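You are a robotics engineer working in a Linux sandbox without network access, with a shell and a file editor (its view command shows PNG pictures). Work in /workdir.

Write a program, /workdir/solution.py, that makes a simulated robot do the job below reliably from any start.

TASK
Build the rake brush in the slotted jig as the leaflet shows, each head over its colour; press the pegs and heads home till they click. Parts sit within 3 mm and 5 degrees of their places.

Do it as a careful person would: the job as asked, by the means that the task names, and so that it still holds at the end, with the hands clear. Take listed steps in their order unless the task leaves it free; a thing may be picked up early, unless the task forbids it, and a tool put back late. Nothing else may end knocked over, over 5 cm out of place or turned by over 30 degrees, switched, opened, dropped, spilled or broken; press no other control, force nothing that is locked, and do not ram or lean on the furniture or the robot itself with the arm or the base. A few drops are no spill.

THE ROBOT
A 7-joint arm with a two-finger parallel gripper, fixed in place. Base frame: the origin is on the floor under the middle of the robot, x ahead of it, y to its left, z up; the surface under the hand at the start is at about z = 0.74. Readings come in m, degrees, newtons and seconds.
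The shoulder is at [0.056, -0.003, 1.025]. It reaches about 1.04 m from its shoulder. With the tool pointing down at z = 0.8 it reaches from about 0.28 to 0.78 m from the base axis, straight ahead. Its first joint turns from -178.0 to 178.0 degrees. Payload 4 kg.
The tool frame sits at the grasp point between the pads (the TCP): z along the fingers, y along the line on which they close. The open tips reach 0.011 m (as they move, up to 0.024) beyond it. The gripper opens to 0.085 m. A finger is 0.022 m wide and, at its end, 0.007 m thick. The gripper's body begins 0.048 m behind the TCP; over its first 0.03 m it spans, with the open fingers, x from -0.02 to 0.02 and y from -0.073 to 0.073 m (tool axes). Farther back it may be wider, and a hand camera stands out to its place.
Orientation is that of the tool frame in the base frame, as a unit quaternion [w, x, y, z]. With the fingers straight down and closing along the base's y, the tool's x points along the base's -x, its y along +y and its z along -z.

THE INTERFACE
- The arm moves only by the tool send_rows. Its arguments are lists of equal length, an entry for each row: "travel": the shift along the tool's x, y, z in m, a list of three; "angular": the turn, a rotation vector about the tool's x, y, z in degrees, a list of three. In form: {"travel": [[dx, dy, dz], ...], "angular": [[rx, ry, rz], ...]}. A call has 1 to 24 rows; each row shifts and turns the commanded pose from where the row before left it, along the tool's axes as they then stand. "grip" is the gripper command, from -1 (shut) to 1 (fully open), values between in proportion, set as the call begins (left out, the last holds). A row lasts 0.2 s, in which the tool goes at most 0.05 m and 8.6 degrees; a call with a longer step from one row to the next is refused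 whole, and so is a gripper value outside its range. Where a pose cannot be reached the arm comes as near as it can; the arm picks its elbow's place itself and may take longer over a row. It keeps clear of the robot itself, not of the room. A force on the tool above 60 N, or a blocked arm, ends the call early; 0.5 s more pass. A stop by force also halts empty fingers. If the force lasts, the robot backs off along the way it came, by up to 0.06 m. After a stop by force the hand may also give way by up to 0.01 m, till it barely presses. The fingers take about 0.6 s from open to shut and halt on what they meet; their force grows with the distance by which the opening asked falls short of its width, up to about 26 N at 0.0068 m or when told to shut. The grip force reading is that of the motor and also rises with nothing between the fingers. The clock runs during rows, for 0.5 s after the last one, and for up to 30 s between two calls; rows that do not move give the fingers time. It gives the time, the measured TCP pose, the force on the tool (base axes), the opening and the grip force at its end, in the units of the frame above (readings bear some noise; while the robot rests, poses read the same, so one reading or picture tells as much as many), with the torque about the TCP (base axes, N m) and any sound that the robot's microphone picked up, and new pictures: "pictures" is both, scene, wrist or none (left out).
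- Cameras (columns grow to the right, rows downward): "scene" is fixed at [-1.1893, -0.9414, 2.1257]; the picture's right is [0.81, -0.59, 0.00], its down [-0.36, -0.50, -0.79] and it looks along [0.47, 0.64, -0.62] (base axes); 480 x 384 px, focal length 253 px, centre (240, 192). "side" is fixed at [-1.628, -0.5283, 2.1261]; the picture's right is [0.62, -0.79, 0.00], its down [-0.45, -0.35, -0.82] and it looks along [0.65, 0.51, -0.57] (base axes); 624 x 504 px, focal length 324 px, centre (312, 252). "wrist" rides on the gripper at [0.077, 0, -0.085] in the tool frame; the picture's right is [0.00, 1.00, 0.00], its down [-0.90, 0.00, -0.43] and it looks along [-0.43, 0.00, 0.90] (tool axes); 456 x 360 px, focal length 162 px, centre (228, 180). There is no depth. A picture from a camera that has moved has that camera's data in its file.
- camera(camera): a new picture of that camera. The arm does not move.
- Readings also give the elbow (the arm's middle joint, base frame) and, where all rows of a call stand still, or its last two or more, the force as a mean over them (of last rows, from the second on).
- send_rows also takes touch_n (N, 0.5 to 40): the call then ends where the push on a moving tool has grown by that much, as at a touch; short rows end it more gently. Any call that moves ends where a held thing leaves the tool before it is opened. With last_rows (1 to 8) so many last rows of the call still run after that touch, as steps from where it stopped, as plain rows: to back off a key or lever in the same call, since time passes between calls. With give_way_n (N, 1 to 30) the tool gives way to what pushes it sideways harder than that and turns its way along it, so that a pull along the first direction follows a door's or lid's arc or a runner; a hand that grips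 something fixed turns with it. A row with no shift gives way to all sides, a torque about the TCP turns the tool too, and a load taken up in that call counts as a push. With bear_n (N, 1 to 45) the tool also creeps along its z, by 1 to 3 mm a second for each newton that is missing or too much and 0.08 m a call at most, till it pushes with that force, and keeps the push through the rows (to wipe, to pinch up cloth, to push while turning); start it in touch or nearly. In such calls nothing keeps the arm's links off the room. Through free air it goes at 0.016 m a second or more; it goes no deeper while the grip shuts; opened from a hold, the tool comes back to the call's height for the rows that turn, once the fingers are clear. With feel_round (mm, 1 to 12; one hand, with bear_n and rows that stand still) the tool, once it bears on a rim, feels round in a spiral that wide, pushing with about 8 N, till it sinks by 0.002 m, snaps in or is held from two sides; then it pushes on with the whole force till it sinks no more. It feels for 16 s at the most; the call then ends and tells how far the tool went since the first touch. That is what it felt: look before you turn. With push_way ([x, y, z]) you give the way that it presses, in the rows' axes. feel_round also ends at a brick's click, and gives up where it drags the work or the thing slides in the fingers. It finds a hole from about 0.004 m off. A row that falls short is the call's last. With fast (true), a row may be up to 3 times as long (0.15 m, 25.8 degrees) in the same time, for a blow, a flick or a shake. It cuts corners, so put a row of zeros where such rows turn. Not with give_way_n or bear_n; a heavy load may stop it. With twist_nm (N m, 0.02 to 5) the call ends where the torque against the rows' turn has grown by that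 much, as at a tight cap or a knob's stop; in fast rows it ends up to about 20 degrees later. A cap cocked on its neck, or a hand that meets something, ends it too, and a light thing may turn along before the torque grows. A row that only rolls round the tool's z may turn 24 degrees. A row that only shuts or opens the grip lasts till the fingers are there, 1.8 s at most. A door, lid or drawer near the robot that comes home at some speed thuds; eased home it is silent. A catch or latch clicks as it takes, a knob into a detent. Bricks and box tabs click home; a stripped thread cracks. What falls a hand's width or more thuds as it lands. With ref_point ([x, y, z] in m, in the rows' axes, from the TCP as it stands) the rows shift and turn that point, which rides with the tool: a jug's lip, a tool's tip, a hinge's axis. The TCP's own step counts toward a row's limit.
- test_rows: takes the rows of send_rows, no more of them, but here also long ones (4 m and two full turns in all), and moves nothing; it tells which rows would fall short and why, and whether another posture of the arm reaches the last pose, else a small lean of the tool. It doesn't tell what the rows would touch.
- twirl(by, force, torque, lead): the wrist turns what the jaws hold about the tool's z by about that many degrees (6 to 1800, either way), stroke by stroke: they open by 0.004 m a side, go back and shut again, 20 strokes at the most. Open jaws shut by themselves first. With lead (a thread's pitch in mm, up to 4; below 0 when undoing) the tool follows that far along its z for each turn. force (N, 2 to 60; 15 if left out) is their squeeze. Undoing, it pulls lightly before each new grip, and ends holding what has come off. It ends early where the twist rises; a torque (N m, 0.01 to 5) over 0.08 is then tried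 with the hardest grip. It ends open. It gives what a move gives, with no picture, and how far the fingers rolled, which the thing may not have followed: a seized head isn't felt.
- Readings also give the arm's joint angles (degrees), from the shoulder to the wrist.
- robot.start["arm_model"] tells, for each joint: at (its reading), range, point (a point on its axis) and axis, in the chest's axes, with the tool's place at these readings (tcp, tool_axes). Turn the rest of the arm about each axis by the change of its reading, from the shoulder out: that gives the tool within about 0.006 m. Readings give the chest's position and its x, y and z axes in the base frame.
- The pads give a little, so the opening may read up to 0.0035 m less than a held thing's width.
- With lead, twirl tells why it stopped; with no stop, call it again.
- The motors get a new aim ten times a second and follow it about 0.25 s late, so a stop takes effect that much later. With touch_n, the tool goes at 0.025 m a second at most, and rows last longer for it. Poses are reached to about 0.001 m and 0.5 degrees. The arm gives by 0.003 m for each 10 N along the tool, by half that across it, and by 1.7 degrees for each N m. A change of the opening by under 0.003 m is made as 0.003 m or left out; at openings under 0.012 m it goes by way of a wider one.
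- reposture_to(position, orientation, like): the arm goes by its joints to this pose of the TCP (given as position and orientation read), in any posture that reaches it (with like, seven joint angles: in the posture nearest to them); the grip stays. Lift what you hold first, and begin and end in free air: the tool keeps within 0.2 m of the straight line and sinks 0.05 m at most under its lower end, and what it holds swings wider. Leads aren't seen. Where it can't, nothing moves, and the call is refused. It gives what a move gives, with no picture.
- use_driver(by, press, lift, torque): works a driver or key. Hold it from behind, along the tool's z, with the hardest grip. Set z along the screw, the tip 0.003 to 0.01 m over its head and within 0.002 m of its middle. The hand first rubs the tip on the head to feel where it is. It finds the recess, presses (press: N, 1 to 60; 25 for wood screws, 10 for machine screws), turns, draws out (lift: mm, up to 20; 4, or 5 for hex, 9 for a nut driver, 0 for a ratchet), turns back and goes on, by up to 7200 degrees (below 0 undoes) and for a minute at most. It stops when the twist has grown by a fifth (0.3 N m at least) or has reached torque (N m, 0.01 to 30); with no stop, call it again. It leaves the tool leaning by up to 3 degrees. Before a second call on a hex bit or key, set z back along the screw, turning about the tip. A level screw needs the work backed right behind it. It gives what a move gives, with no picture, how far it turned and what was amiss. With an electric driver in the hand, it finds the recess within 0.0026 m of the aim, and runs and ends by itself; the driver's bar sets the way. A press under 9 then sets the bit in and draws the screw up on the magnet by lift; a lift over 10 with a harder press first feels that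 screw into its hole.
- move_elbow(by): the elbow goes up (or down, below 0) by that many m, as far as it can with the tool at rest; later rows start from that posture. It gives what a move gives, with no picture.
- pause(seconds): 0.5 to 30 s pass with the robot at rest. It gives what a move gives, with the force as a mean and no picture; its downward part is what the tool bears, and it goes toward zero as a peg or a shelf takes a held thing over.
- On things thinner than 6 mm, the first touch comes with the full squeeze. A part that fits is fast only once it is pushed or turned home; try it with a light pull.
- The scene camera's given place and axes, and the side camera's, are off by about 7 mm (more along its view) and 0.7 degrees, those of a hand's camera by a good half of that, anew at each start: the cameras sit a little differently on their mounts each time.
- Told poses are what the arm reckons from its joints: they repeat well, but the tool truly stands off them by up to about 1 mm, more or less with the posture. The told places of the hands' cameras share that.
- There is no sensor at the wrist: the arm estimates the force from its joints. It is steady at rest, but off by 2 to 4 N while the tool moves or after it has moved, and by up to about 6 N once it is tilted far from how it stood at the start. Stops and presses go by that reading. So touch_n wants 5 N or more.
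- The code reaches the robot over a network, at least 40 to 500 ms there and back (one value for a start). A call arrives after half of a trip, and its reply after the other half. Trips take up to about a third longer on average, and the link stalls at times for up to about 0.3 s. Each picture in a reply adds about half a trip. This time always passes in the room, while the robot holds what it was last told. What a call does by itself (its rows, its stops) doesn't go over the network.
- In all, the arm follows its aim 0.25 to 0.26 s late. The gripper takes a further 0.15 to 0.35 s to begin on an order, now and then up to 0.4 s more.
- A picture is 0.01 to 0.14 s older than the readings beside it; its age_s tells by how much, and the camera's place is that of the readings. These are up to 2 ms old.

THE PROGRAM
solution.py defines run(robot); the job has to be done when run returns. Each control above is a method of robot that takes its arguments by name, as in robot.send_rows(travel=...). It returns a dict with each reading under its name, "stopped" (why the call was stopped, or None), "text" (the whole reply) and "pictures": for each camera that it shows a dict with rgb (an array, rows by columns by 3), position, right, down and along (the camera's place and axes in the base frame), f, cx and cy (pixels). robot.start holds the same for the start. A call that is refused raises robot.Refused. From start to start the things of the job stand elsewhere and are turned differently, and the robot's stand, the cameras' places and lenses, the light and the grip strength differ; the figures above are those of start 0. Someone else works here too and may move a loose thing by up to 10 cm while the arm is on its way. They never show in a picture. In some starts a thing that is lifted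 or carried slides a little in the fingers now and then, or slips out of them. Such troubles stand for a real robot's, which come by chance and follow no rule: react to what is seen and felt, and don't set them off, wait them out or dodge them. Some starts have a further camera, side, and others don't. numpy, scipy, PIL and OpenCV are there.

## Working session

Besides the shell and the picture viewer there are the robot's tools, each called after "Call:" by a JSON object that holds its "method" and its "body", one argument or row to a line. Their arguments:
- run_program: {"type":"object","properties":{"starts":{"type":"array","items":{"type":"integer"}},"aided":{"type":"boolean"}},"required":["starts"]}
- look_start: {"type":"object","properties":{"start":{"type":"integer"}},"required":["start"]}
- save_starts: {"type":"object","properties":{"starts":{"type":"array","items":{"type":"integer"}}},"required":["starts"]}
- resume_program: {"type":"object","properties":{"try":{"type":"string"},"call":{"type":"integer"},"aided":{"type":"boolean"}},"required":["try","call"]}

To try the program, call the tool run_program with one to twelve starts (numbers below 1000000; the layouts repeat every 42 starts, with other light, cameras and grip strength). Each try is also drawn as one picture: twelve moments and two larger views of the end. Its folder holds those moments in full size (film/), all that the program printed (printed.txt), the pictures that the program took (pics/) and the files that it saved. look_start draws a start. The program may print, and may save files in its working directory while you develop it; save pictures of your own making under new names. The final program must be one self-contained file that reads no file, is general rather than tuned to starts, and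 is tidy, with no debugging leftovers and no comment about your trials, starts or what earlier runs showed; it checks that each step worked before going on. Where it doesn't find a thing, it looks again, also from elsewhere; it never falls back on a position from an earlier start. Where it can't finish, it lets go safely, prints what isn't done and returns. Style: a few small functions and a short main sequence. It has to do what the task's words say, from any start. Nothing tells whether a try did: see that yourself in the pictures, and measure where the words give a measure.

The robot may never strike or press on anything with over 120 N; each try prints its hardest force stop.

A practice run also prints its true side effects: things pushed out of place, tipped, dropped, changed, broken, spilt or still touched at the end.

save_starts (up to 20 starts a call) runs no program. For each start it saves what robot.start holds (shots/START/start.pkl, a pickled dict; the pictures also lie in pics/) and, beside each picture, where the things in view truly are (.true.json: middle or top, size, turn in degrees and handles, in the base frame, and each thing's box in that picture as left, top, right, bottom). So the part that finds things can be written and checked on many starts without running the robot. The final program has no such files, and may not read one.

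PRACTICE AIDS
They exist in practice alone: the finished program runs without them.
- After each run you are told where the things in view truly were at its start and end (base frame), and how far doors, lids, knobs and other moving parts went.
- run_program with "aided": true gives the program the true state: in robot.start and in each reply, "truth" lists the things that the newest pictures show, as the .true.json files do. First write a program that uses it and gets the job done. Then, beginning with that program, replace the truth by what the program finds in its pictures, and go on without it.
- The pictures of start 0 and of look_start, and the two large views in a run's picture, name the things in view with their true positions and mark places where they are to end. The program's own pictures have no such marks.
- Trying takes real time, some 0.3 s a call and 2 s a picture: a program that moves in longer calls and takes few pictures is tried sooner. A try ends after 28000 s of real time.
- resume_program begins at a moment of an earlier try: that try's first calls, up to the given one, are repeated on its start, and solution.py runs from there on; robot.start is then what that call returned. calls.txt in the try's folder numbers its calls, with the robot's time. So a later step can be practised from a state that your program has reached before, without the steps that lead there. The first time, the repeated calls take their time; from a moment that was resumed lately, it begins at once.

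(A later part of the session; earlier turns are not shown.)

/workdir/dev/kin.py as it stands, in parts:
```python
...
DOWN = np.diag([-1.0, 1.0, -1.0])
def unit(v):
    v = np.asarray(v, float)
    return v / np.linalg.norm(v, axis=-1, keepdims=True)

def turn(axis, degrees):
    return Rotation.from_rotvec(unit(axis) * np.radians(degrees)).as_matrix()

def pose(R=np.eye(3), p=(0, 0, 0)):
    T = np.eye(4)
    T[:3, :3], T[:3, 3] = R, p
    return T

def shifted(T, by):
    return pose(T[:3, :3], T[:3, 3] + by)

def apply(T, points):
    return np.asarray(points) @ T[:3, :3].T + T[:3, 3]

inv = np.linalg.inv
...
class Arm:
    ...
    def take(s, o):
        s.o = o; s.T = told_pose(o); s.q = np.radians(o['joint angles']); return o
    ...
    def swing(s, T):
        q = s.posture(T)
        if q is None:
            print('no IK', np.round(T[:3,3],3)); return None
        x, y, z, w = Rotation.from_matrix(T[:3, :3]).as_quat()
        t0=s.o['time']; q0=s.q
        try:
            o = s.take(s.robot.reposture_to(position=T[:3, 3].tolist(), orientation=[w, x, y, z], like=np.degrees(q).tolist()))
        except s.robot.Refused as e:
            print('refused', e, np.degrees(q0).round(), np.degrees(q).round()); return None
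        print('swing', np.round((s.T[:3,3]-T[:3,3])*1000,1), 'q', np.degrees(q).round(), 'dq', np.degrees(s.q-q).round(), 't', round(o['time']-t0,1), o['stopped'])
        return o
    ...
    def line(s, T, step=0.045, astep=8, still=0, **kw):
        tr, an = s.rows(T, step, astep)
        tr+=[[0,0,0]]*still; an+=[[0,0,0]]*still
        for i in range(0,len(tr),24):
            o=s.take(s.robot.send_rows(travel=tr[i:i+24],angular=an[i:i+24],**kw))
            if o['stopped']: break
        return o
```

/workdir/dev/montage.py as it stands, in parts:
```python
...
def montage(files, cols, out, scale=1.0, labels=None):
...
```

Call:
{"method": "run_program", "body": {
  "starts": [8,9,10,11,12,13,14,15,16,17,18,19],
  "aided": true
}}

```text
start 8: the program ran to its end; ended at 49 s after 32 calls; force stops 0; side effects: none; picture: runs/008_start8/film.png
truly, at the start (base frame, m): brush stock middle [0.483, -0.039, 0.751], turned -92.0 degrees; brush yoke middle [0.422, -0.306, 0.745], turned 92.0 degrees; short cane middle [0.687, -0.042, 0.778], turned -90.0 degrees; flax brush head middle [0.505, -0.38, 0.749], turned -13.0 degrees; pine brush head middle [0.571, -0.249, 0.749], turned 109.0 degrees; rush brush head middle [0.521, -0.247, 0.749], turned -52.0 degrees; heather brush head middle [0.587, -0.421, 0.749], turned 64.0 degrees; hemp brush head middle [0.457, -0.352, 0.755], turned 60.0 degrees; madder ink bottle middle [0.51, -0.54, 0.775], turned -95.0 degrees; woad ink bottle middle [0.51, -0.615, 0.775], turned -84.0 degrees
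truly, at the end (base frame, m): brush stock middle [0.483, -0.039, 0.751], turned -92.0 degrees; brush yoke middle [0.422, -0.306, 0.745], turned 92.0 degrees; short cane middle [0.687, 0.081, 0.778], turned -90.0 degrees; short cane middle [0.687, 0.04, 0.778], turned -90.0 degrees; short cane middle [0.687, -0.001, 0.778], turned -90.0 degrees; short cane middle [0.687, -0.042, 0.778], turned -90.0 degrees; flax brush head middle [0.505, -0.38, 0.749], turned -13.0 degrees; pine brush head middle [0.571, -0.249, 0.749], turned 109.0 degrees; rush brush head middle [0.521, -0.247, 0.749], turned -52.0 degrees; heather brush head middle [0.587, -0.421, 0.749], turned 64.0 degrees; hemp brush head middle [0.457, -0.352, 0.755], turned 60.0 degrees; locking peg middle [0.479, -0.16, 0.746], turned 69.0 degrees; locking peg middle [0.589, -0.041, 0.746], turned -38.0 degrees; rake brush leaflet middle [0.82, -0.148, 0.873], turned -90.0 degrees; madder ink bottle middle [0.51, -0.54, 0.775], turned -95.0 degrees; twine bridle middle [0.51, 0.235, 0.749], turned -90.0 degrees
origin [ 0.622 -0.15   0.74 ] 5 -90.0

start 9: the program ran to its end; ended at 48 s after 32 calls; force stops 0; side effects: none; picture: runs/008_start9/film.png
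truly, at the start (base frame, m): brush stock middle [0.542, -0.005, 0.751], turned -84.0 degrees; brush yoke middle [0.803, -0.409, 0.745], turned -142.0 degrees; short cane middle [0.737, 0.172, 0.778], turned -90.0 degrees; short cane middle [0.737, 0.131, 0.778], turned -90.0 degrees; short cane middle [0.737, 0.09, 0.778], turned -90.0 degrees; short cane middle [0.737, 0.049, 0.778], turned -90.0 degrees; short cane middle [0.737, 0.008, 0.778], turned -90.0 degrees; flax brush head middle [0.703, -0.403, 0.757], turned -24.0 degrees; pine brush head middle [0.519, -0.332, 0.749], turned -49.0 degrees; rush brush head middle [0.581, -0.331, 0.749], turned 118.0 degrees; heather brush head middle [0.639, -0.336, 0.749], turned 77.0 degrees; hemp brush head middle [0.589, -0.262, 0.749], turned -110.0 degrees; twine bridle middle [0.56, 0.285, 0.749], turned -90.0 degrees; brass collar middle [0.56, 0.36, 0.751], turned -90.0 degrees; new tuft middle [0.66, 0.33, 0.777], turned -90.0 degrees; clamp ring middle [0.56, 0.44, 0.744], turned -90.0 degrees
truly, at the end (base frame, m): brush stock middle [0.542, -0.005, 0.751], turned -84.0 degrees; brush yoke middle [0.803, -0.409, 0.745], turned -142.0 degrees; short cane middle [0.737, 0.131, 0.778], turned -90.0 degrees; short cane middle [0.737, 0.09, 0.778], turned -90.0 degrees; short cane middle [0.737, 0.049, 0.778], turned -90.0 degrees; short cane middle [0.737, 0.008, 0.778], turned -90.0 degrees; flax brush head middle [0.703, -0.403, 0.757], turned -24.0 degrees; pine brush head middle [0.519, -0.332, 0.749], turned -49.0 degrees; rush brush head middle [0.581, -0.331, 0.749], turned 118.0 degrees; heather brush head middle [0.639, -0.336, 0.749], turned 77.0 degrees; hemp brush head middle [0.589, -0.262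, 0.749], turned -110.0 degrees; locking peg middle [0.767, -0.127, 0.746], turned 50.0 degrees; rake brush leaflet middle [0.894, -0.1, 0.873], turned -90.0 degrees; madder ink bottle middle [0.56, -0.49, 0.775], turned -95.0 degrees; walnut ink bottle middle [0.66, -0.505, 0.775], turned -86.0 degrees; new tuft middle [0.66, 0.33, 0.777], turned -90.0 degrees
origin [ 0.672 -0.1    0.74 ] 5 -90.0

start 10: the program ran to its end; ended at 51 s after 32 calls; force stops 0; side effects: none; picture: runs/008_start10/film.png
truly, at the start (base frame, m): brush stock middle [0.615, 0.136, 0.751], turned -91.0 degrees; brush yoke middle [0.757, -0.244, 0.745], turned -89.0 degrees; short cane middle [0.737, 0.172, 0.778], turned -90.0 degrees; short cane middle [0.737, 0.131, 0.778], turned -90.0 degrees; short cane middle [0.737, 0.09, 0.778], turned -90.0 degrees; flax brush head middle [0.504, -0.279, 0.749], turned 155.0 degrees; pine brush head middle [0.745, -0.129, 0.749], turned 54.0 degrees; rush brush head middle [0.557, -0.344, 0.749], turned 69.0 degrees; heather brush head middle [0.588, -0.254, 0.749], turned 10.0 degrees; hemp brush head middle [0.544, -0.108, 0.749], turned 49.0 degrees; locking peg middle [0.72, 0.242, 0.746], turned 124.0 degrees; madder ink bottle middle [0.56, -0.49, 0.775], turned -95.0 degrees
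truly, at the end (base frame, m): brush stock middle [0.615, 0.136, 0.751], turned -91.0 degrees; brush yoke middle [0.757, -0.244, 0.745], turned -89.0 degrees; short cane middle [0.737, 0.131, 0.778], turned -90.0 degrees; short cane middle [0.737, 0.09, 0.778], turned -90.0 degrees; short cane middle [0.737, 0.049, 0.778], turned -90.0 degrees; short cane middle [0.737, 0.008, 0.778], turned -90.0 degrees; flax brush head middle [0.504, -0.279, 0.749], turned 155.0 degrees; pine brush head middle [0.745, -0.129, 0.749], turned 54.0 degrees; rush brush head middle [0.557, -0.344, 0.749], turned 69.0 degrees; heather brush head middle [0.588, -0.254, 0.749], turned 10.0 degrees; hemp brush head middle [0.544, -0.108, 0.749], turned 49.0 degrees; locking peg middle [0.664, -0.207, 0.746], turned 84.0 degrees; rake brush leaflet middle [0.889, -0.083, 0.873], turned -89.0 degrees; madder ink bottle middle [0.56, -0.49, 0.775], turned -95.0 degrees; walnut ink bottle middle [0.66, -0.505, 0.775], turned -86.0 degrees; twine bridle middle [0.56, 0.285, 0.749], turned -90.0 degrees
origin [ 0.672 -0.1    0.74 ] 5 -90.0

start 11: the program ran to its end; ended at 62 s after 32 calls; force stops 0; side effects: none; picture: runs/008_start11/film.png
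truly, at the start (base frame, m): brush stock middle [0.512, -0.044, 0.751], turned -98.0 degrees; brush yoke middle [0.762, -0.552, 0.745], turned 4.0 degrees; short cane middle [0.687, 0.031, 0.778], turned -90.0 degrees; short cane middle [0.687, -0.01, 0.778], turned -90.0 degrees; short cane middle [0.687, -0.051, 0.778], turned -90.0 degrees; short cane middle [0.687, -0.092, 0.778], turned -90.0 degrees; flax brush head middle [0.535, -0.476, 0.749], turned -101.0 degrees; pine brush head middle [0.722, -0.39, 0.749], turned -33.0 degrees; rush brush head middle [0.507, -0.295, 0.749], turned -168.0 degrees; heather brush head middle [0.445, -0.247, 0.749], turned -14.0 degrees; hemp brush head middle [0.699, -0.14, 0.749], turned 154.0 degrees; locking peg middle [0.706, -0.242, 0.746], turned -118.0 degrees; locking peg middle [0.679, -0.173, 0.746], turned 166.0 degrees; brass collar middle [0.51, 0.26, 0.751], turned -90.0 degrees; twine bridle middle [0.51, 0.185, 0.749], turned -90.0 degrees; new tuft middle [0.61, 0.23, 0.777], turned -90.0 degrees
truly, at the end (base frame, m): brush stock middle [0.512, -0.044, 0.751], turned -98.0 degrees; brush yoke middle [0.762, -0.552, 0.745], turned 4.0 degrees; short cane middle [0.687, 0.031, 0.778], turned -90.0 degrees; short cane middle [0.687, -0.01, 0.778], turned -90.0 degrees; short cane middle [0.687, -0.051, 0.778], turned -90.0 degrees; short cane middle [0.687, -0.092, 0.778], turned -90.0 degrees; flax brush head middle [0.535, -0.476, 0.749], turned -101.0 degrees; pine brush head middle [0.722, -0.39, 0.749], turned -33.0 degrees; rush brush head middle [0.507, -0.295, 0.749], turned -168.0 degrees; heather brush head middle [0.445, -0.247, 0.749], turned -14.0 degrees; hemp brush head middle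 [0.699, -0.14, 0.749], turned 154.0 degrees; rake brush leaflet middle [0.844, -0.2, 0.873], turned -90.0 degrees; madder ink bottle middle [0.51, -0.59, 0.775], turned -95.0 degrees; walnut ink bottle middle [0.61, -0.605, 0.775], turned -86.0 degrees; new tuft middle [0.61, 0.23, 0.777], turned -90.0 degrees
origin [ 0.622 -0.2    0.74 ] 5 -90.0

start 12: the program ran to its end; ended at 54 s after 32 calls; force stops 0; side effects: none; picture: runs/008_start12/film.png
truly, at the start (base frame, m): brush stock middle [0.563, 0.074, 0.751], turned -66.0 degrees; brush yoke middle [0.638, -0.288, 0.745], turned -84.0 degrees; short cane middle [0.737, 0.172, 0.778], turned -90.0 degrees; short cane middle [0.737, 0.131, 0.778], turned -90.0 degrees; short cane middle [0.737, 0.09, 0.778], turned -90.0 degrees; short cane middle [0.737, 0.049, 0.778], turned -90.0 degrees; short cane middle [0.737, 0.008, 0.778], turned -90.0 degrees; pine brush head middle [0.575, -0.305, 0.749], turned 49.0 degrees; rush brush head middle [0.522, -0.296, 0.749], turned 31.0 degrees; heather brush head middle [0.592, -0.095, 0.749], turned 160.0 degrees; hemp brush head middle [0.748, -0.365, 0.749], turned -108.0 degrees; locking peg middle [0.561, -0.199, 0.746], turned -57.0 degrees; locking peg middle [0.485, -0.14, 0.746], turned -100.0 degrees; twine bridle middle [0.56, 0.285, 0.749], turned -90.0 degrees; brass collar middle [0.56, 0.36, 0.751], turned -90.0 degrees; new tuft middle [0.66, 0.33, 0.777], turned -90.0 degrees
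truly, at the end (base frame, m): brush stock middle [0.563, 0.074, 0.751], turned -66.0 degrees; brush yoke middle [0.638, -0.288, 0.745], turned -84.0 degrees; short cane middle [0.737, 0.131, 0.778], turned -90.0 degrees; short cane middle [0.737, 0.09, 0.778], turned -90.0 degrees; short cane middle [0.737, 0.049, 0.778], turned -90.0 degrees; short cane middle [0.737, 0.008, 0.778], turned -90.0 degrees; flax brush head middle [0.743, -0.151, 0.749], turned -151.0 degrees; pine brush head middle [0.575, -0.305, 0.749], turned 49.0 degrees; rush brush head middle [0.522, -0.296, 0.749], turned 31.0 degrees; heather brush head middle [0.592, -0.095, 0.749], turned 160.0 degrees; hemp brush head middle [0.748, -0.365, 0.749], turned -108.0 degrees; locking peg middle [0.561, -0.199, 0.746], turned -57.0 degrees; locking peg middle [0.485, -0.14, 0.746], turned -100.0 degrees; rake brush leaflet middle [0.892, -0.069, 0.873], turned -90.0 degrees; madder ink bottle middle [0.56, -0.49, 0.775], turned -95.0 degrees; walnut ink bottle middle [0.66, -0.505, 0.775], turned -86.0 degrees
origin [ 0.672 -0.1    0.74 ] 5 -90.0

start 13: the program ran to its end; ended at 56 s after 32 calls; force stops 0; side effects: none; picture: runs/008_start13/film.png
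truly, at the start (base frame, m): brush stock middle [0.557, 0.04, 0.751], turned -73.0 degrees; brush yoke middle [0.733, -0.1, 0.745], turned 96.0 degrees; short cane middle [0.737, 0.172, 0.778], turned -90.0 degrees; short cane middle [0.737, 0.131, 0.778], turned -90.0 degrees; short cane middle [0.737, 0.09, 0.778], turned -90.0 degrees; short cane middle [0.737, 0.049, 0.778], turned -90.0 degrees; short cane middle [0.737, 0.008, 0.778], turned -90.0 degrees; flax brush head middle [0.742, -0.448, 0.749], turned 73.0 degrees; pine brush head middle [0.552, -0.276, 0.749], turned 4.0 degrees; rush brush head middle [0.529, -0.118, 0.749], turned 45.0 degrees; heather brush head middle [0.753, -0.193, 0.755], turned -7.0 degrees; hemp brush head middle [0.578, -0.124, 0.749], turned -171.0 degrees; locking peg middle [0.658, 0.012, 0.746], turned -101.0 degrees; locking peg middle [0.553, -0.227, 0.746], turned 3.0 degrees; twine bridle middle [0.56, 0.285, 0.749], turned -90.0 degrees; brass collar middle [0.56, 0.36, 0.751], turned -90.0 degrees
truly, at the end (base frame, m): brush stock middle [0.557, 0.04, 0.751], turned -73.0 degrees; brush yoke middle [0.733, -0.1, 0.745], turned 96.0 degrees; short cane middle [0.737, 0.09, 0.778], turned -90.0 degrees; short cane middle [0.737, 0.049, 0.778], turned -90.0 degrees; short cane middle [0.737, 0.008, 0.778], turned -90.0 degrees; flax brush head middle [0.742, -0.448, 0.749], turned 73.0 degrees; pine brush head middle [0.552, -0.276, 0.749], turned 4.0 degrees; rush brush head middle [0.529, -0.118, 0.749], turned 45.0 degrees; heather brush head middle [0.753, -0.193, 0.755], turned -7.0 degrees; hemp brush head middle [0.578, -0.124, 0.749], turned -171.0 degrees; locking peg middle [0.658, 0.012, 0.746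], turned -101.0 degrees; locking peg middle [0.553, -0.227, 0.746], turned 3.0 degrees; rake brush leaflet middle [0.894, -0.1, 0.873], turned -90.0 degrees; madder ink bottle middle [0.56, -0.49, 0.775], turned -95.0 degrees; walnut ink bottle middle [0.66, -0.505, 0.775], turned -86.0 degrees
origin [ 0.672 -0.1    0.74 ] 5 -90.0

start 14: the program ran to its end; ended at 49 s after 32 calls; force stops 0; side effects: none; picture: runs/008_start14/film.png
truly, at the start (base frame, m): brush stock middle [0.511, 0.07, 0.751], turned -90.0 degrees; brush yoke middle [0.538, -0.301, 0.745], turned -179.0 degrees; short cane middle [0.687, 0.172, 0.778], turned -90.0 degrees; short cane middle [0.687, 0.131, 0.778], turned -90.0 degrees; short cane middle [0.687, 0.09, 0.778], turned -90.0 degrees; short cane middle [0.687, 0.049, 0.778], turned -90.0 degrees; flax brush head middle [0.432, -0.217, 0.749], turned -8.0 degrees; pine brush head middle [0.706, -0.312, 0.749], turned 76.0 degrees; rush brush head middle [0.621, -0.17, 0.749], turned 85.0 degrees; heather brush head middle [0.593, 0.032, 0.749], turned 149.0 degrees; hemp brush head middle [0.452, -0.333, 0.754], turned -163.0 degrees; locking peg middle [0.572, 0.227, 0.746], turned 110.0 degrees; locking peg middle [0.676, 0.274, 0.746], turned -154.0 degrees; twine bridle middle [0.51, 0.285, 0.749], turned -90.0 degrees; brass collar middle [0.51, 0.36, 0.751], turned -90.0 degrees; new tuft middle [0.61, 0.33, 0.777], turned -90.0 degrees
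truly, at the end (base frame, m): brush stock middle [0.511, 0.07, 0.751], turned -90.0 degrees; brush yoke middle [0.538, -0.301, 0.745], turned -179.0 degrees; short cane middle [0.687, 0.131, 0.778], turned -90.0 degrees; short cane middle [0.687, 0.09, 0.778], turned -90.0 degrees; short cane middle [0.687, 0.049, 0.778], turned -90.0 degrees; short cane middle [0.687, 0.008, 0.778], turned -90.0 degrees; flax brush head middle [0.432, -0.217, 0.749], turned -8.0 degrees; pine brush head middle [0.706, -0.312, 0.749], turned 76.0 degrees; rush brush head middle [0.621, -0.17, 0.749], turned 85.0 degrees; heather brush head middle [0.593, 0.032, 0.749], turned 149.0 degrees; hemp brush head middle [0.452, -0.333, 0.754], turned -163.0 degrees; rake brush leaflet middle [0.843, -0.148, 0.873], turned -88.0 degrees; madder ink bottle middle [0.51, -0.49, 0.775], turned -95.0 degrees; walnut ink bottle middle [0.61, -0.505, 0.775], turned -86.0 degrees; new tuft middle [0.61, 0.33, 0.777], turned -90.0 degrees
origin [ 0.622 -0.1    0.74 ] 5 -90.0

start 15: the program ran to its end; ended at 53 s after 32 calls; force stops 0; side effects: none; picture: runs/008_start15/film.png
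truly, at the start (base frame, m): brush stock middle [0.536, 0.082, 0.751], turned -102.0 degrees; brush yoke middle [0.545, -0.424, 0.745], turned 135.0 degrees; short cane middle [0.687, 0.122, 0.778], turned -90.0 degrees; short cane middle [0.687, 0.081, 0.778], turned -90.0 degrees; short cane middle [0.687, 0.04, 0.778], turned -90.0 degrees; short cane middle [0.687, -0.001, 0.778], turned -90.0 degrees; flax brush head middle [0.701, -0.126, 0.749], turned -27.0 degrees; pine brush head middle [0.713, -0.413, 0.749], turned 8.0 degrees; rush brush head middle [0.522, -0.087, 0.749], turned -19.0 degrees; heather brush head middle [0.529, -0.134, 0.749], turned -58.0 degrees; hemp brush head middle [0.459, -0.15, 0.749], turned 106.0 degrees; locking peg middle [0.617, -0.065, 0.746], turned -71.0 degrees; locking peg middle [0.714, -0.168, 0.746], turned -43.0 degrees; madder ink bottle middle [0.51, -0.54, 0.775], turned -95.0 degrees; rake brush leaflet middle [0.835, -0.081, 0.873], turned -91.0 degrees; walnut ink bottle middle [0.61, -0.555, 0.775], turned -86.0 degrees
truly, at the end (base frame, m): brush stock middle [0.536, 0.082, 0.751], turned -102.0 degrees; brush yoke middle [0.545, -0.424, 0.745], turned 135.0 degrees; short cane middle [0.687, 0.081, 0.778], turned -90.0 degrees; short cane middle [0.687, 0.04, 0.778], turned -90.0 degrees; short cane middle [0.687, -0.001, 0.778], turned -90.0 degrees; short cane middle [0.687, -0.042, 0.778], turned -90.0 degrees; flax brush head middle [0.701, -0.126, 0.749], turned -27.0 degrees; pine brush head middle [0.713, -0.413, 0.749], turned 8.0 degrees; rush brush head middle [0.522, -0.087, 0.749], turned -19.0 degrees; heather brush head middle [0.529, -0.134, 0.749], turned -58.0 degrees; hemp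 brush head middle [0.459, -0.15, 0.749], turned 106.0 degrees; locking peg middle [0.617, -0.065, 0.746], turned -71.0 degrees; locking peg middle [0.714, -0.168, 0.746], turned -43.0 degrees; rake brush leaflet middle [0.835, -0.081, 0.873], turned -91.0 degrees; madder ink bottle middle [0.51, -0.54, 0.775], turned -95.0 degrees; twine bridle middle [0.51, 0.235, 0.749], turned -90.0 degrees
origin [ 0.622 -0.15   0.74 ] 5 -90.0

start 16: the program ran to its end; ended at 49 s after 32 calls; force stops 0; side effects: none; picture: runs/008_start16/film.png
truly, at the start (base frame, m): brush stock middle [0.593, 0.118, 0.751], turned -105.0 degrees; brush yoke middle [0.539, -0.314, 0.745], turned 128.0 degrees; short cane middle [0.737, 0.172, 0.778], turned -90.0 degrees; short cane middle [0.737, 0.131, 0.778], turned -90.0 degrees; short cane middle [0.737, 0.09, 0.778], turned -90.0 degrees; short cane middle [0.737, 0.049, 0.778], turned -90.0 degrees; short cane middle [0.737, 0.008, 0.778], turned -90.0 degrees; flax brush head middle [0.736, -0.237, 0.758], turned 37.0 degrees; pine brush head middle [0.515, -0.121, 0.749], turned 11.0 degrees; rush brush head middle [0.646, -0.219, 0.755], turned 131.0 degrees; heather brush head middle [0.554, -0.056, 0.749], turned -159.0 degrees; hemp brush head middle [0.488, -0.313, 0.749], turned -145.0 degrees; locking peg middle [0.519, -0.034, 0.746], turned -78.0 degrees; twine bridle middle [0.56, 0.285, 0.749], turned -90.0 degrees; brass collar middle [0.56, 0.36, 0.751], turned -90.0 degrees; new tuft middle [0.66, 0.33, 0.777], turned -90.0 degrees
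truly, at the end (base frame, m): brush stock middle [0.593, 0.118, 0.751], turned -105.0 degrees; brush yoke middle [0.539, -0.314, 0.745], turned 128.0 degrees; short cane middle [0.737, 0.131, 0.778], turned -90.0 degrees; short cane middle [0.737, 0.09, 0.778], turned -90.0 degrees; short cane middle [0.737, 0.049, 0.778], turned -90.0 degrees; short cane middle [0.737, 0.008, 0.778], turned -90.0 degrees; flax brush head middle [0.736, -0.237, 0.758], turned 37.0 degrees; pine brush head middle [0.515, -0.121, 0.749], turned 11.0 degrees; rush brush head middle [0.646, -0.219, 0.755], turned 131.0 degrees; heather brush head middle [0.554, -0.056, 0.749], turned -159.0 degrees; hemp brush head middle [0.488, -0.313, 0.749], turned -145.0 degrees; locking peg middle [0.519, -0.034, 0.746], turned -78.0 degrees; locking peg middle [0.772, 0.075, 0.746], turned 22.0 degrees; rake brush leaflet middle [0.894, -0.1, 0.873], turned -90.0 degrees; madder ink bottle middle [0.56, -0.49, 0.775], turned -95.0 degrees; twine bridle middle [0.56, 0.285, 0.749], turned -90.0 degrees
origin [ 0.672 -0.1    0.74 ] 5 -90.0

start 17: the program ran to its end; ended at 53 s after 32 calls; force stops 0; side effects: none; picture: runs/008_start17/film.png
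truly, at the start (base frame, m): brush stock middle [0.381, 0.103, 0.751], turned -93.0 degrees; brush yoke middle [0.405, -0.178, 0.745], turned 62.0 degrees; short cane middle [0.587, 0.172, 0.778], turned -90.0 degrees; short cane middle [0.587, 0.131, 0.778], turned -90.0 degrees; short cane middle [0.587, 0.09, 0.778], turned -90.0 degrees; short cane middle [0.587, 0.049, 0.778], turned -90.0 degrees; short cane middle [0.587, 0.008, 0.778], turned -90.0 degrees; flax brush head middle [0.59, -0.073, 0.749], turned -140.0 degrees; pine brush head middle [0.448, -0.217, 0.749], turned 143.0 degrees; rush brush head middle [0.355, -0.206, 0.755], turned 78.0 degrees; heather brush head middle [0.442, -0.181, 0.749], turned -21.0 degrees; hemp brush head middle [0.45, -0.35, 0.749], turned -76.0 degrees; locking peg middle [0.501, 0.258, 0.746], turned -26.0 degrees; locking peg middle [0.479, 0.131, 0.746], turned -18.0 degrees; madder ink bottle middle [0.41, -0.49, 0.775], turned -95.0 degrees; walnut ink bottle middle [0.51, -0.505, 0.775], turned -86.0 degrees
truly, at the end (base frame, m): brush stock middle [0.381, 0.103, 0.751], turned -93.0 degrees; brush yoke middle [0.405, -0.178, 0.745], turned 62.0 degrees; short cane middle [0.587, 0.131, 0.778], turned -90.0 degrees; short cane middle [0.587, 0.09, 0.778], turned -90.0 degrees; short cane middle [0.587, 0.049, 0.778], turned -90.0 degrees; short cane middle [0.587, 0.008, 0.778], turned -90.0 degrees; flax brush head middle [0.59, -0.073, 0.749], turned -140.0 degrees; pine brush head middle [0.448, -0.217, 0.749], turned 143.0 degrees; rush brush head middle [0.355, -0.206, 0.755], turned 78.0 degrees; heather brush head middle [0.442, -0.181, 0.749], turned -21.0 degrees; hemp brush head middle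 [0.45, -0.35, 0.749], turned -76.0 degrees; locking peg middle [0.479, 0.131, 0.746], turned -18.0 degrees; rake brush leaflet middle [0.723, -0.03, 0.873], turned -87.0 degrees; madder ink bottle middle [0.41, -0.49, 0.775], turned -95.0 degrees; twine bridle middle [0.41, 0.285, 0.749], turned -90.0 degrees; walnut ink bottle middle [0.51, -0.505, 0.775], turned -86.0 degrees
origin [ 0.522 -0.1    0.74 ] 5 -90.0

start 18: the program ran to its end; ended at 49 s after 32 calls; force stops 0; side effects: none; picture: runs/008_start18/film.png
truly, at the start (base frame, m): brush stock middle [0.546, 0.097, 0.751], turned -96.0 degrees; brush yoke middle [0.548, -0.206, 0.745], turned -5.0 degrees; short cane middle [0.737, 0.181, 0.778], turned -90.0 degrees; short cane middle [0.737, 0.14, 0.778], turned -90.0 degrees; short cane middle [0.737, 0.099, 0.778], turned -90.0 degrees; short cane middle [0.737, 0.058, 0.778], turned -90.0 degrees; pine brush head middle [0.795, -0.314, 0.749], turned 38.0 degrees; rush brush head middle [0.505, -0.134, 0.749], turned 55.0 degrees; heather brush head middle [0.545, -0.171, 0.755], turned 152.0 degrees; hemp brush head middle [0.542, -0.05, 0.749], turned -156.0 degrees; locking peg middle [0.853, 0.23, 0.746], turned 132.0 degrees; twine bridle middle [0.56, 0.335, 0.749], turned -90.0 degrees
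truly, at the end (base frame, m): brush stock middle [0.546, 0.097, 0.751], turned -96.0 degrees; brush yoke middle [0.548, -0.206, 0.745], turned -5.0 degrees; short cane middle [0.737, 0.181, 0.778], turned -90.0 degrees; short cane middle [0.737, 0.14, 0.778], turned -90.0 degrees; short cane middle [0.737, 0.099, 0.778], turned -90.0 degrees; short cane middle [0.737, 0.058, 0.778], turned -90.0 degrees; pine brush head middle [0.795, -0.314, 0.749], turned 38.0 degrees; rush brush head middle [0.505, -0.134, 0.749], turned 55.0 degrees; heather brush head middle [0.545, -0.171, 0.755], turned 152.0 degrees; hemp brush head middle [0.542, -0.05, 0.749], turned -156.0 degrees; locking peg middle [0.853, 0.23, 0.746], turned 132.0 degrees; locking peg middle [0.775, 0.153, 0.746], turned -65.0 degrees; rake brush leaflet middle [0.894, -0.05, 0.873], turned -90.0 degrees; madder ink bottle middle [0.56, -0.44, 0.775], turned -95.0 degrees; walnut ink bottle middle [0.66, -0.455, 0.775], turned -86.0 degrees; new tuft middle [0.66, 0.38, 0.777], turned -90.0 degrees
origin [ 0.672 -0.05   0.74 ] 5 -90.0

start 19: the program ran to its end; ended at 54 s after 32 calls; force stops 0; side effects: none; picture: runs/008_start19/film.png
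truly, at the start (base frame, m): brush stock middle [0.437, 0.211, 0.751], turned -39.0 degrees; brush yoke middle [0.721, -0.081, 0.745], turned -114.0 degrees; short cane middle [0.506, 0.395, 0.778], turned -45.0 degrees; short cane middle [0.535, 0.366, 0.778], turned -45.0 degrees; short cane middle [0.564, 0.337, 0.778], turned -45.0 degrees; short cane middle [0.593, 0.308, 0.778], turned -45.0 degrees; short cane middle [0.622, 0.279, 0.778], turned -45.0 degrees; flax brush head middle [0.596, -0.047, 0.749], turned -166.0 degrees; pine brush head middle [0.882, -0.101, 0.749], turned -93.0 degrees; rush brush head middle [0.701, 0.072, 0.749], turned -64.0 degrees; heather brush head middle [0.718, 0.233, 0.749], turned -22.0 degrees; hemp brush head middle [0.735, -0.038, 0.759], turned 19.0 degrees; locking peg middle [0.61, 0.524, 0.746], turned 23.0 degrees; locking peg middle [0.571, 0.076, 0.746], turned 30.0 degrees
truly, at the end (base frame, m): brush stock middle [0.437, 0.211, 0.751], turned -39.0 degrees; brush yoke middle [0.721, -0.081, 0.745], turned -114.0 degrees; short cane middle [0.535, 0.366, 0.778], turned -45.0 degrees; short cane middle [0.564, 0.337, 0.778], turned -45.0 degrees; short cane middle [0.593, 0.308, 0.778], turned -45.0 degrees; short cane middle [0.622, 0.279, 0.778], turned -45.0 degrees; flax brush head middle [0.596, -0.047, 0.749], turned -166.0 degrees; pine brush head middle [0.882, -0.101, 0.749], turned -93.0 degrees; rush brush head middle [0.701, 0.072, 0.749], turned -64.0 degrees; heather brush head middle [0.718, 0.233, 0.749], turned -22.0 degrees; hemp brush head middle [0.735, -0.038, 0.759], turned 19.0 degrees; locking peg middle [0.571, 0.076, 0.746], turned 30.0 degrees; rake brush leaflet middle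 [0.809, 0.314, 0.873], turned -45.0 degrees; madder ink bottle middle [0.849, -0.198, 0.775], turned -50.0 degrees; walnut ink bottle middle [0.93, -0.138, 0.775], turned -41.0 degrees; new tuft middle [0.339, 0.453, 0.777], turned -45.0 degrees
origin [0.65238835 0.15668777 0.74      ] 5 -45.0
```

```bash
cd /workdir
cat > dev/data.py <<'EOF'
import pickle,glob,numpy as np
def survey(s):
    f=glob.glob(f'/workdir/runs/00[678]_start{s}/survey.pkl')[0]
    d=pickle.load(open(f,'rb')); 
    S=np.eye(4); S[:3,:3]=d['Z']; S[:3,3]=d['O']; d['S']=S
    return d
EOF
python3 - <<'EOF'
import sys; sys.path.insert(0,'dev')
from kin import *; from data import *; from montage import montage
ims=[]
for s in range(20):
    d=survey(s); Si=inv(d['S'])
    out=[]
    for t in d['truth']:
        c=apply(Si,t['centre'])
        if 'leaflet' in t['name']: out.append(('leaf',np.round(c,3).tolist(),t['yaw']-round(np.degrees(np.arctan2(d['Z'][1,0],d['Z'][0,0])))))
        elif t['tilt'] not in (0,90,89,91) or ('yoke' in t['name'] and t['tilt']): out.append((t['name'][:6],t['tilt']))
    print(s,out, sum('head' in t['name'] or 'peg' in t['name'] for t in d['truth']))
    if s==1:
        for t in d['truth']:
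            if not any(k in t['name'] for k in ('head','peg','cane','yoke','stock')): print('    ',t['name'],np.round(apply(Si,t['centre']),3),t['size'])
    # ortho
    p=d['log'][[0,1,2][np.argmin([np.linalg.norm(np.array(l['pic']['position'][:2])-d['O'][:2]) for l in d['log'][:3]])]]['pic']
    g=np.stack(np.meshgrid(np.arange(0.24,-0.26,-0.002),np.arange(0.44,-0.48,-0.002),[0.005],indexing='ij'),-1)[:,:,0]
    w=apply(d['S'],g)-p['position']; z=w@p['along']
    im=cv2.remap(p['rgb'],(w@p['right']/z*p['f']+p['cx']-0.5).astype('f4'),(w@p['down']/z*p['f']+p['cy']-0.5).astype('f4'),cv2.INTER_LINEAR)
    ims.append(im[...,::-1].copy())
montage(ims,4,'view/m.png')
EOF
```

```text
0 [('leaf', [0.222, 0.0, 0.133], -90.0)] 8
1 [('leaf', [0.217, -0.075, 0.133], -87.0)] 7
     madder ink bottle [-0.112 -0.39   0.035] [0.036, 0.036, 0.07]
     woad ink bottle [-0.112 -0.465  0.035] [0.036, 0.036, 0.07]
     walnut ink bottle [-0.012 -0.405  0.035] [0.036, 0.036, 0.07]
     rake brush leaflet [ 0.217 -0.075  0.133] [0.42, 0.193, 0.265]
     paintbrush handle [-0.022  0.61   0.059] [0.037, 0.037, 0.107]
     brass collar [-0.112  0.46   0.011] [0.046, 0.046, 0.023]
     clamp ring [-0.112  0.54   0.004] [0.036, 0.036, 0.009]
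     twine bridle [-0.112  0.385  0.009] [0.032, 0.032, 0.018]
     new tuft [-0.012  0.43   0.037] [0.03, 0.03, 0.074]
     weld ink bottle [-0.112 -0.54   0.035] [0.036, 0.036, 0.07]
     ink stand [ 0.008 -0.62   0.014] [0.222, 0.06, 0.028]
2 [('flax b', 101), ('leaf', [0.226, 0.015, 0.133], -89.0)] 7
3 [('flax b', 80), ('leaf', [0.222, 0.0, 0.133], -90.0)] 7
4 [('leaf', [0.199, -0.016, 0.133], -93.0)] 7
5 [('rush b', 79), ('leaf', [0.203, 0.083, 0.133], -94.0)] 7
6 [('leaf', [0.206, 0.081, 0.133], -86.0)] 7
7 [('leaf', [0.208, 0.003, 0.133], -91.0)] 7
8 [('hemp b', 79), ('leaf', [0.198, 0.002, 0.133], -90.0)] 7
9 [('flax b', 76), ('leaf', [0.222, 0.0, 0.133], -90.0)] 7
10 [('leaf', [0.217, 0.017, 0.133], -89.0)] 7
11 [('leaf', [0.222, 0.0, 0.133], -90.0)] 7
12 [('leaf', [0.22, 0.031, 0.133], -90.0)] 7
13 [('heathe', 100), ('leaf', [0.222, 0.0, 0.133], -90.0)] 7
14 [('hemp b', 81), ('leaf', [0.221, -0.048, 0.133], -88.0)] 7
15 [('leaf', [0.213, 0.069, 0.133], -91.0)] 7
16 [('flax b', 106), ('rush b', 79), ('leaf', [0.222, 0.0, 0.133], -90.0)] 7
17 [('rush b', 100), ('leaf', [0.201, 0.07, 0.133], -87.0)] 7
18 [('heathe', 80), ('leaf', [0.222, -0.0, 0.133], -90.0)] 7
19 [('leaf', [0.222, 0.0, 0.133], -90.0)] 7
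```

View /workdir/view/m.png

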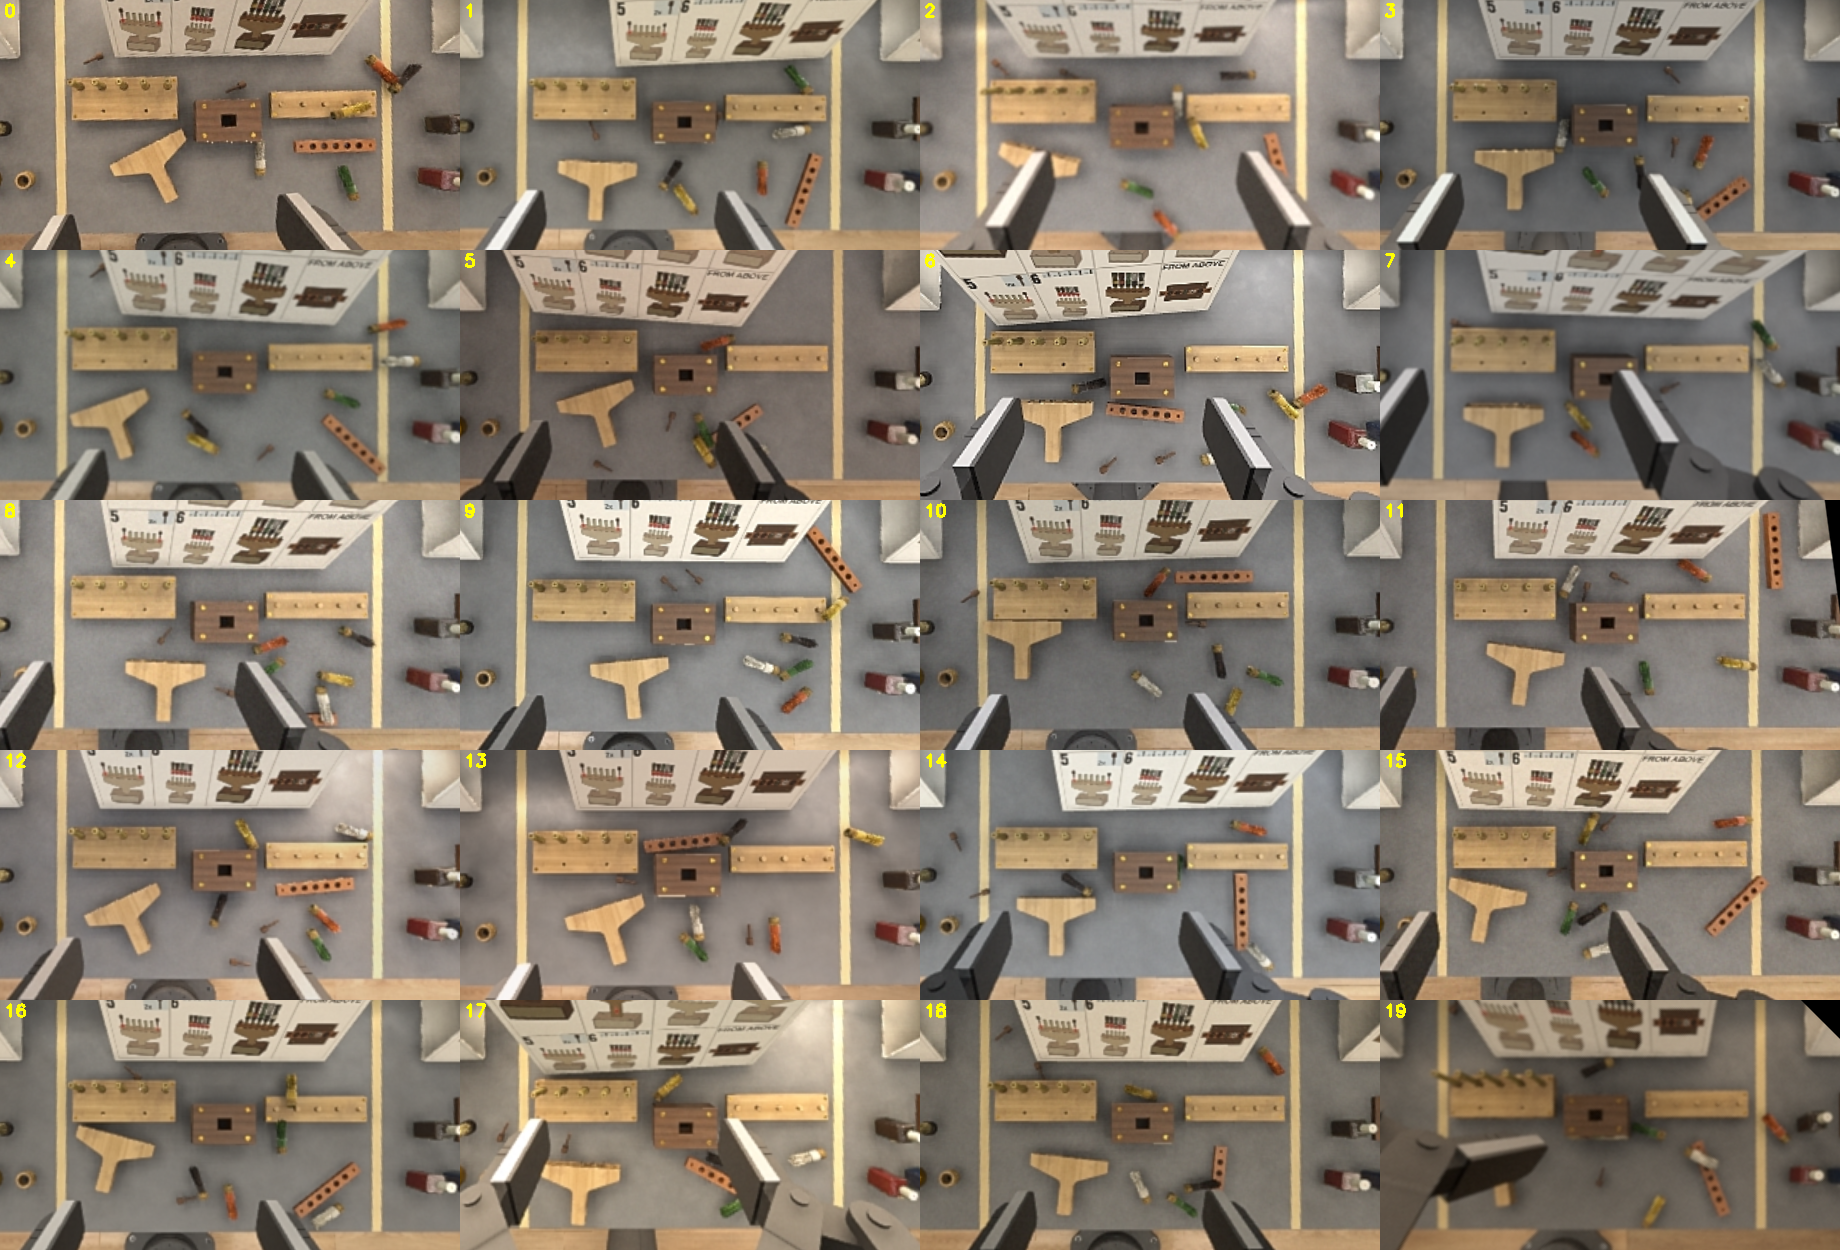

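```bash
cd /workdir; cat dev/kin.py > solution.py; cat >> solution.py <<'EOF'
def run(robot):
    a=Arm(robot); log=[]
    Q=turn(Z,-45); O=np.array([0.4397,-0.5104,0.74])
    def snap(name):
        a.take(robot.pause(seconds=0.5)); o=robot.camera(camera='wrist')
        log.append(dict(name=name,pic=o['pictures']['wrist'],T=a.T,j=a.o['joint angles'],w=a.o['width']))
    def view(name,target,dist,yaw,tilt,row=-0.25):
        # tilt>0: camera on the upper side
        R=Q@turn(Z,yaw)@DOWN@turn(Y,tilt)
        ray=R@unit(np.array([-0.432,0,0.902])+row*np.array([-0.902,0,-0.432]))
        cam=O+Q@target-ray*dist; T=pose(R,cam-R@[0.077,0,-0.0845])
        print(name,np.round(Q.T@(T[:3,3]-O),3),np.round(Q.T@(cam-O),3))
        up=max(0,0.96-T[2,3])
        if a.swing(shifted(T,[0,0,up])) is None: return
        a.line(T); snap(name); a.line(shifted(T,[0,0,up]))
    for yaw in (180,90,-90,135,30): view('jig',[0,0,0.05],0.14,yaw,10 if abs(yaw)>45 else 0)
    view('jigside',[-0.0,0,0.04],0.18,-30,-20,0.1)
    view('jighigh',[0,0,0.05],0.24,90,10)
    view('rack',[0.05,0.19,0.03],0.19,180,10)
    view('rack',[0.05,0.19,0.03],0.19,90,10)
    view('caneside',[0.065,0.19,0.04],0.15,-30,-35,0.0)
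    view('caneside',[0.065,0.15,0.04],0.15,30,-35,0.0)
    view('pins',[0.03,-0.19,0.01],0.14,180,10)
    view('pins',[0.03,-0.19,0.01],0.14,90,10)
    view('pinside',[0.03,-0.19,0.01],0.14,25,-25,0)
    view('stock',[-0.10,0.126,0.02],0.14,161,10)
    view('stock',[-0.10,0.126,0.02],0.14,71,10)
    view('stockend',[-0.045,0.11,0.011],0.15,161,-25,-0.1)
    view('yoke',[-0.052,-0.214,0.01],0.135,180,10)
    view('yoke',[-0.052,-0.214,0.01],0.135,90,10)
    view('rush',[-0.122,-0.236,0.01],0.135,110,0)
    view('rushend',[-0.14,-0.24,0.01],0.12,25,-25,0)
    view('hemp',[-0.072,-0.069,0.01],0.135,90,0)
    view('peg',[0.122,0.252,0.006],0.16,150,0)
    a.take(robot.send_rows(travel=[[0,0,0]],angular=[[0,0,0]],grip=-1)); snap('shut')
    a.take(robot.send_rows(travel=[[0,0,0]],angular=[[0,0,0]],grip=-0.5)); snap('quarter'); print(a.o['text'])
    for g in (-0.75,-0.25,0,0.5,1):
        a.take(robot.send_rows(travel=[[0,0,0]],angular=[[0,0,0]],grip=g)); print(g,a.o['width'],a.o['time'])
    pickle.dump(dict(log=log,O=O,Z=Q),open('close.pkl','wb'))
EOF
sed -i "s/        print('swing'/        0 and print('swing'/" solution.py
```

```text
(no output)
```

Call:
{"method": "run_program", "body": {
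  "starts": [0]
}}

```text
start 0: the program ran to its end; ended at 239 s after 111 calls; force stops 0; side effects: none; picture: runs/009_start0/film.png
truly, at the start (base frame, m): brush stock middle [0.458, -0.35, 0.751], turned -109.0 degrees; brush yoke middle [0.252, -0.625, 0.745], turned 46.0 degrees; short cane middle [0.678, -0.364, 0.778], turned -135.0 degrees; short cane middle [0.649, -0.393, 0.778], turned -135.0 degrees; short cane middle [0.62, -0.422, 0.778], turned -135.0 degrees; short cane middle [0.591, -0.451, 0.778], turned -135.0 degrees; short cane middle [0.562, -0.48, 0.778], turned -135.0 degrees; flax brush head middle [0.285, -0.687, 0.761], turned 61.0 degrees; pine brush head middle [0.292, -0.791, 0.749], turned 1.0 degrees; rush brush head middle [0.186, -0.591, 0.749], turned 155.0 degrees; heather brush head middle [0.249, -0.81, 0.749], turned 92.0 degrees; hemp brush head middle [0.34, -0.508, 0.749], turned 134.0 degrees
truly, at the end (base frame, m): brush stock middle [0.458, -0.35, 0.751], turned -109.0 degrees; brush yoke middle [0.252, -0.625, 0.745], turned 46.0 degrees; short cane middle [0.678, -0.364, 0.778], turned -135.0 degrees; short cane middle [0.649, -0.393, 0.778], turned -135.0 degrees; short cane middle [0.62, -0.422, 0.778], turned -135.0 degrees; short cane middle [0.591, -0.451, 0.778], turned -135.0 degrees; short cane middle [0.562, -0.48, 0.778], turned -135.0 degrees; flax brush head middle [0.285, -0.687, 0.761], turned 61.0 degrees; rush brush head middle [0.186, -0.591, 0.749], turned 155.0 degrees; heather brush head middle [0.249, -0.81, 0.749], turned 92.0 degrees; hemp brush head middle [0.34, -0.508, 0.749], turned 134.0 degrees; locking peg middle [0.467, -0.571, 0.746], turned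 68.0 degrees; rake brush leaflet middle [0.597, -0.667, 0.873], turned -135.0 degrees; madder ink bottle middle [0.085, -0.707, 0.775], turned -140.0 degrees; walnut ink bottle middle [0.145, -0.788, 0.775], turned -131.0 degrees
jig [-0.057 -0.     0.093] [0.004 0.    0.19 ]
jig [-0.     0.057  0.093] [ 0.    -0.004  0.19 ]
jig [ 0.    -0.057  0.093] [-0.     0.004  0.19 ]
jig [-0.041  0.041  0.093] [ 0.003 -0.003  0.19 ]
jig [0.042 0.024 0.103] [-0.024 -0.014  0.187]
jigside [-0.034  0.02   0.099] [-0.122  0.07   0.153]
jighigh [-0.     0.055  0.193] [ 0.    -0.007  0.29 ]
rack [-0.006  0.19   0.123] [0.055 0.19  0.22 ]
rack [0.05  0.246 0.123] [0.05  0.185 0.22 ]
no IK [ 0.649 -0.372  0.96 ]
caneside [0.048 0.2   0.089] [-0.048  0.255  0.114]
caneside [0.048 0.14  0.089] [-0.048  0.085  0.114]
pins [-0.027 -0.19   0.053] [ 0.034 -0.19   0.15 ]
pins [ 0.03  -0.133  0.053] [ 0.03  -0.194  0.15 ]
pinside [ 0.028 -0.191  0.055] [-0.068 -0.236  0.099]
stock [-0.154  0.145  0.063] [-0.096  0.125  0.16 ]
stock [-0.081  0.18   0.063] [-0.101  0.122  0.16 ]
stockend [-0.045  0.11   0.073] [0.055 0.076 0.117]
no IK [ 0.486 -0.401  0.96 ]
yoke [-0.109 -0.214  0.048] [-0.048 -0.214  0.145]
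yoke [-0.052 -0.157  0.048] [-0.052 -0.218  0.145]
rush [-0.139 -0.189  0.058] [-0.113 -0.261  0.142]
rushend [-0.128 -0.235  0.042] [-0.224 -0.279  0.086]
hemp [-0.072 -0.019  0.058] [-0.072 -0.096  0.142]
peg [0.083 0.274 0.078] [0.15  0.236 0.163]
no IK [ 0.693 -0.375  0.96 ]
time: 233.0
position: [0.3748, -0.4727, 0.9594]
orientation: [-0.001, -0.382, 0.924, 0.0]
contact_force: [-0.4, 0.1, 0.8]
mean force: [-0.45, 0.14, 0.81]
wrist_torque: [0.07, -0.21, -0.08]
width: 0.0208
gripper_force: 0.0
joint angles: [-56.4, 38.9, 0.2, 66.4, 0.0, 74.6, -78.6]
elbow: [0.2022, -0.2231, 1.3519]
chest position: [0.0, -0.0, 1.0249]
chest axes: [[1.0, 0.0, 0.0], [0.0, 1.0, 0.0], [0.0, 0.0, 1.0]]
-0.75 0.0109 234.3
-0.25 0.032 235.5
0 0.0429 236.8
0.5 0.064 238.0
1 0.0848 239.3
```

```bash
cd /workdir; python3 - <<'EOF'
import sys; sys.path.insert(0,'dev')
from kin import *; from montage import montage
d=pickle.load(open('runs/009_start0/close.pkl','rb'))
L=d['log']; print([(i,l['name']) for i,l in enumerate(L)])
idx=[0,5,8,9,12,13,15,17,18]
montage([L[i]['pic']['rgb'][:290,70:390,::-1].copy() for i in idx],3,'view/m.png',2.0,[f"{i} {L[i]['name']}" for i in idx])
EOF
```

```text
[(0, 'jig'), (1, 'jig'), (2, 'jig'), (3, 'jig'), (4, 'jig'), (5, 'jigside'), (6, 'jighigh'), (7, 'rack'), (8, 'caneside'), (9, 'caneside'), (10, 'pins'), (11, 'pins'), (12, 'pinside'), (13, 'stock'), (14, 'stock'), (15, 'yoke'), (16, 'yoke'), (17, 'rush'), (18, 'rushend'), (19, 'hemp'), (20, 'shut'), (21, 'quarter')]
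```

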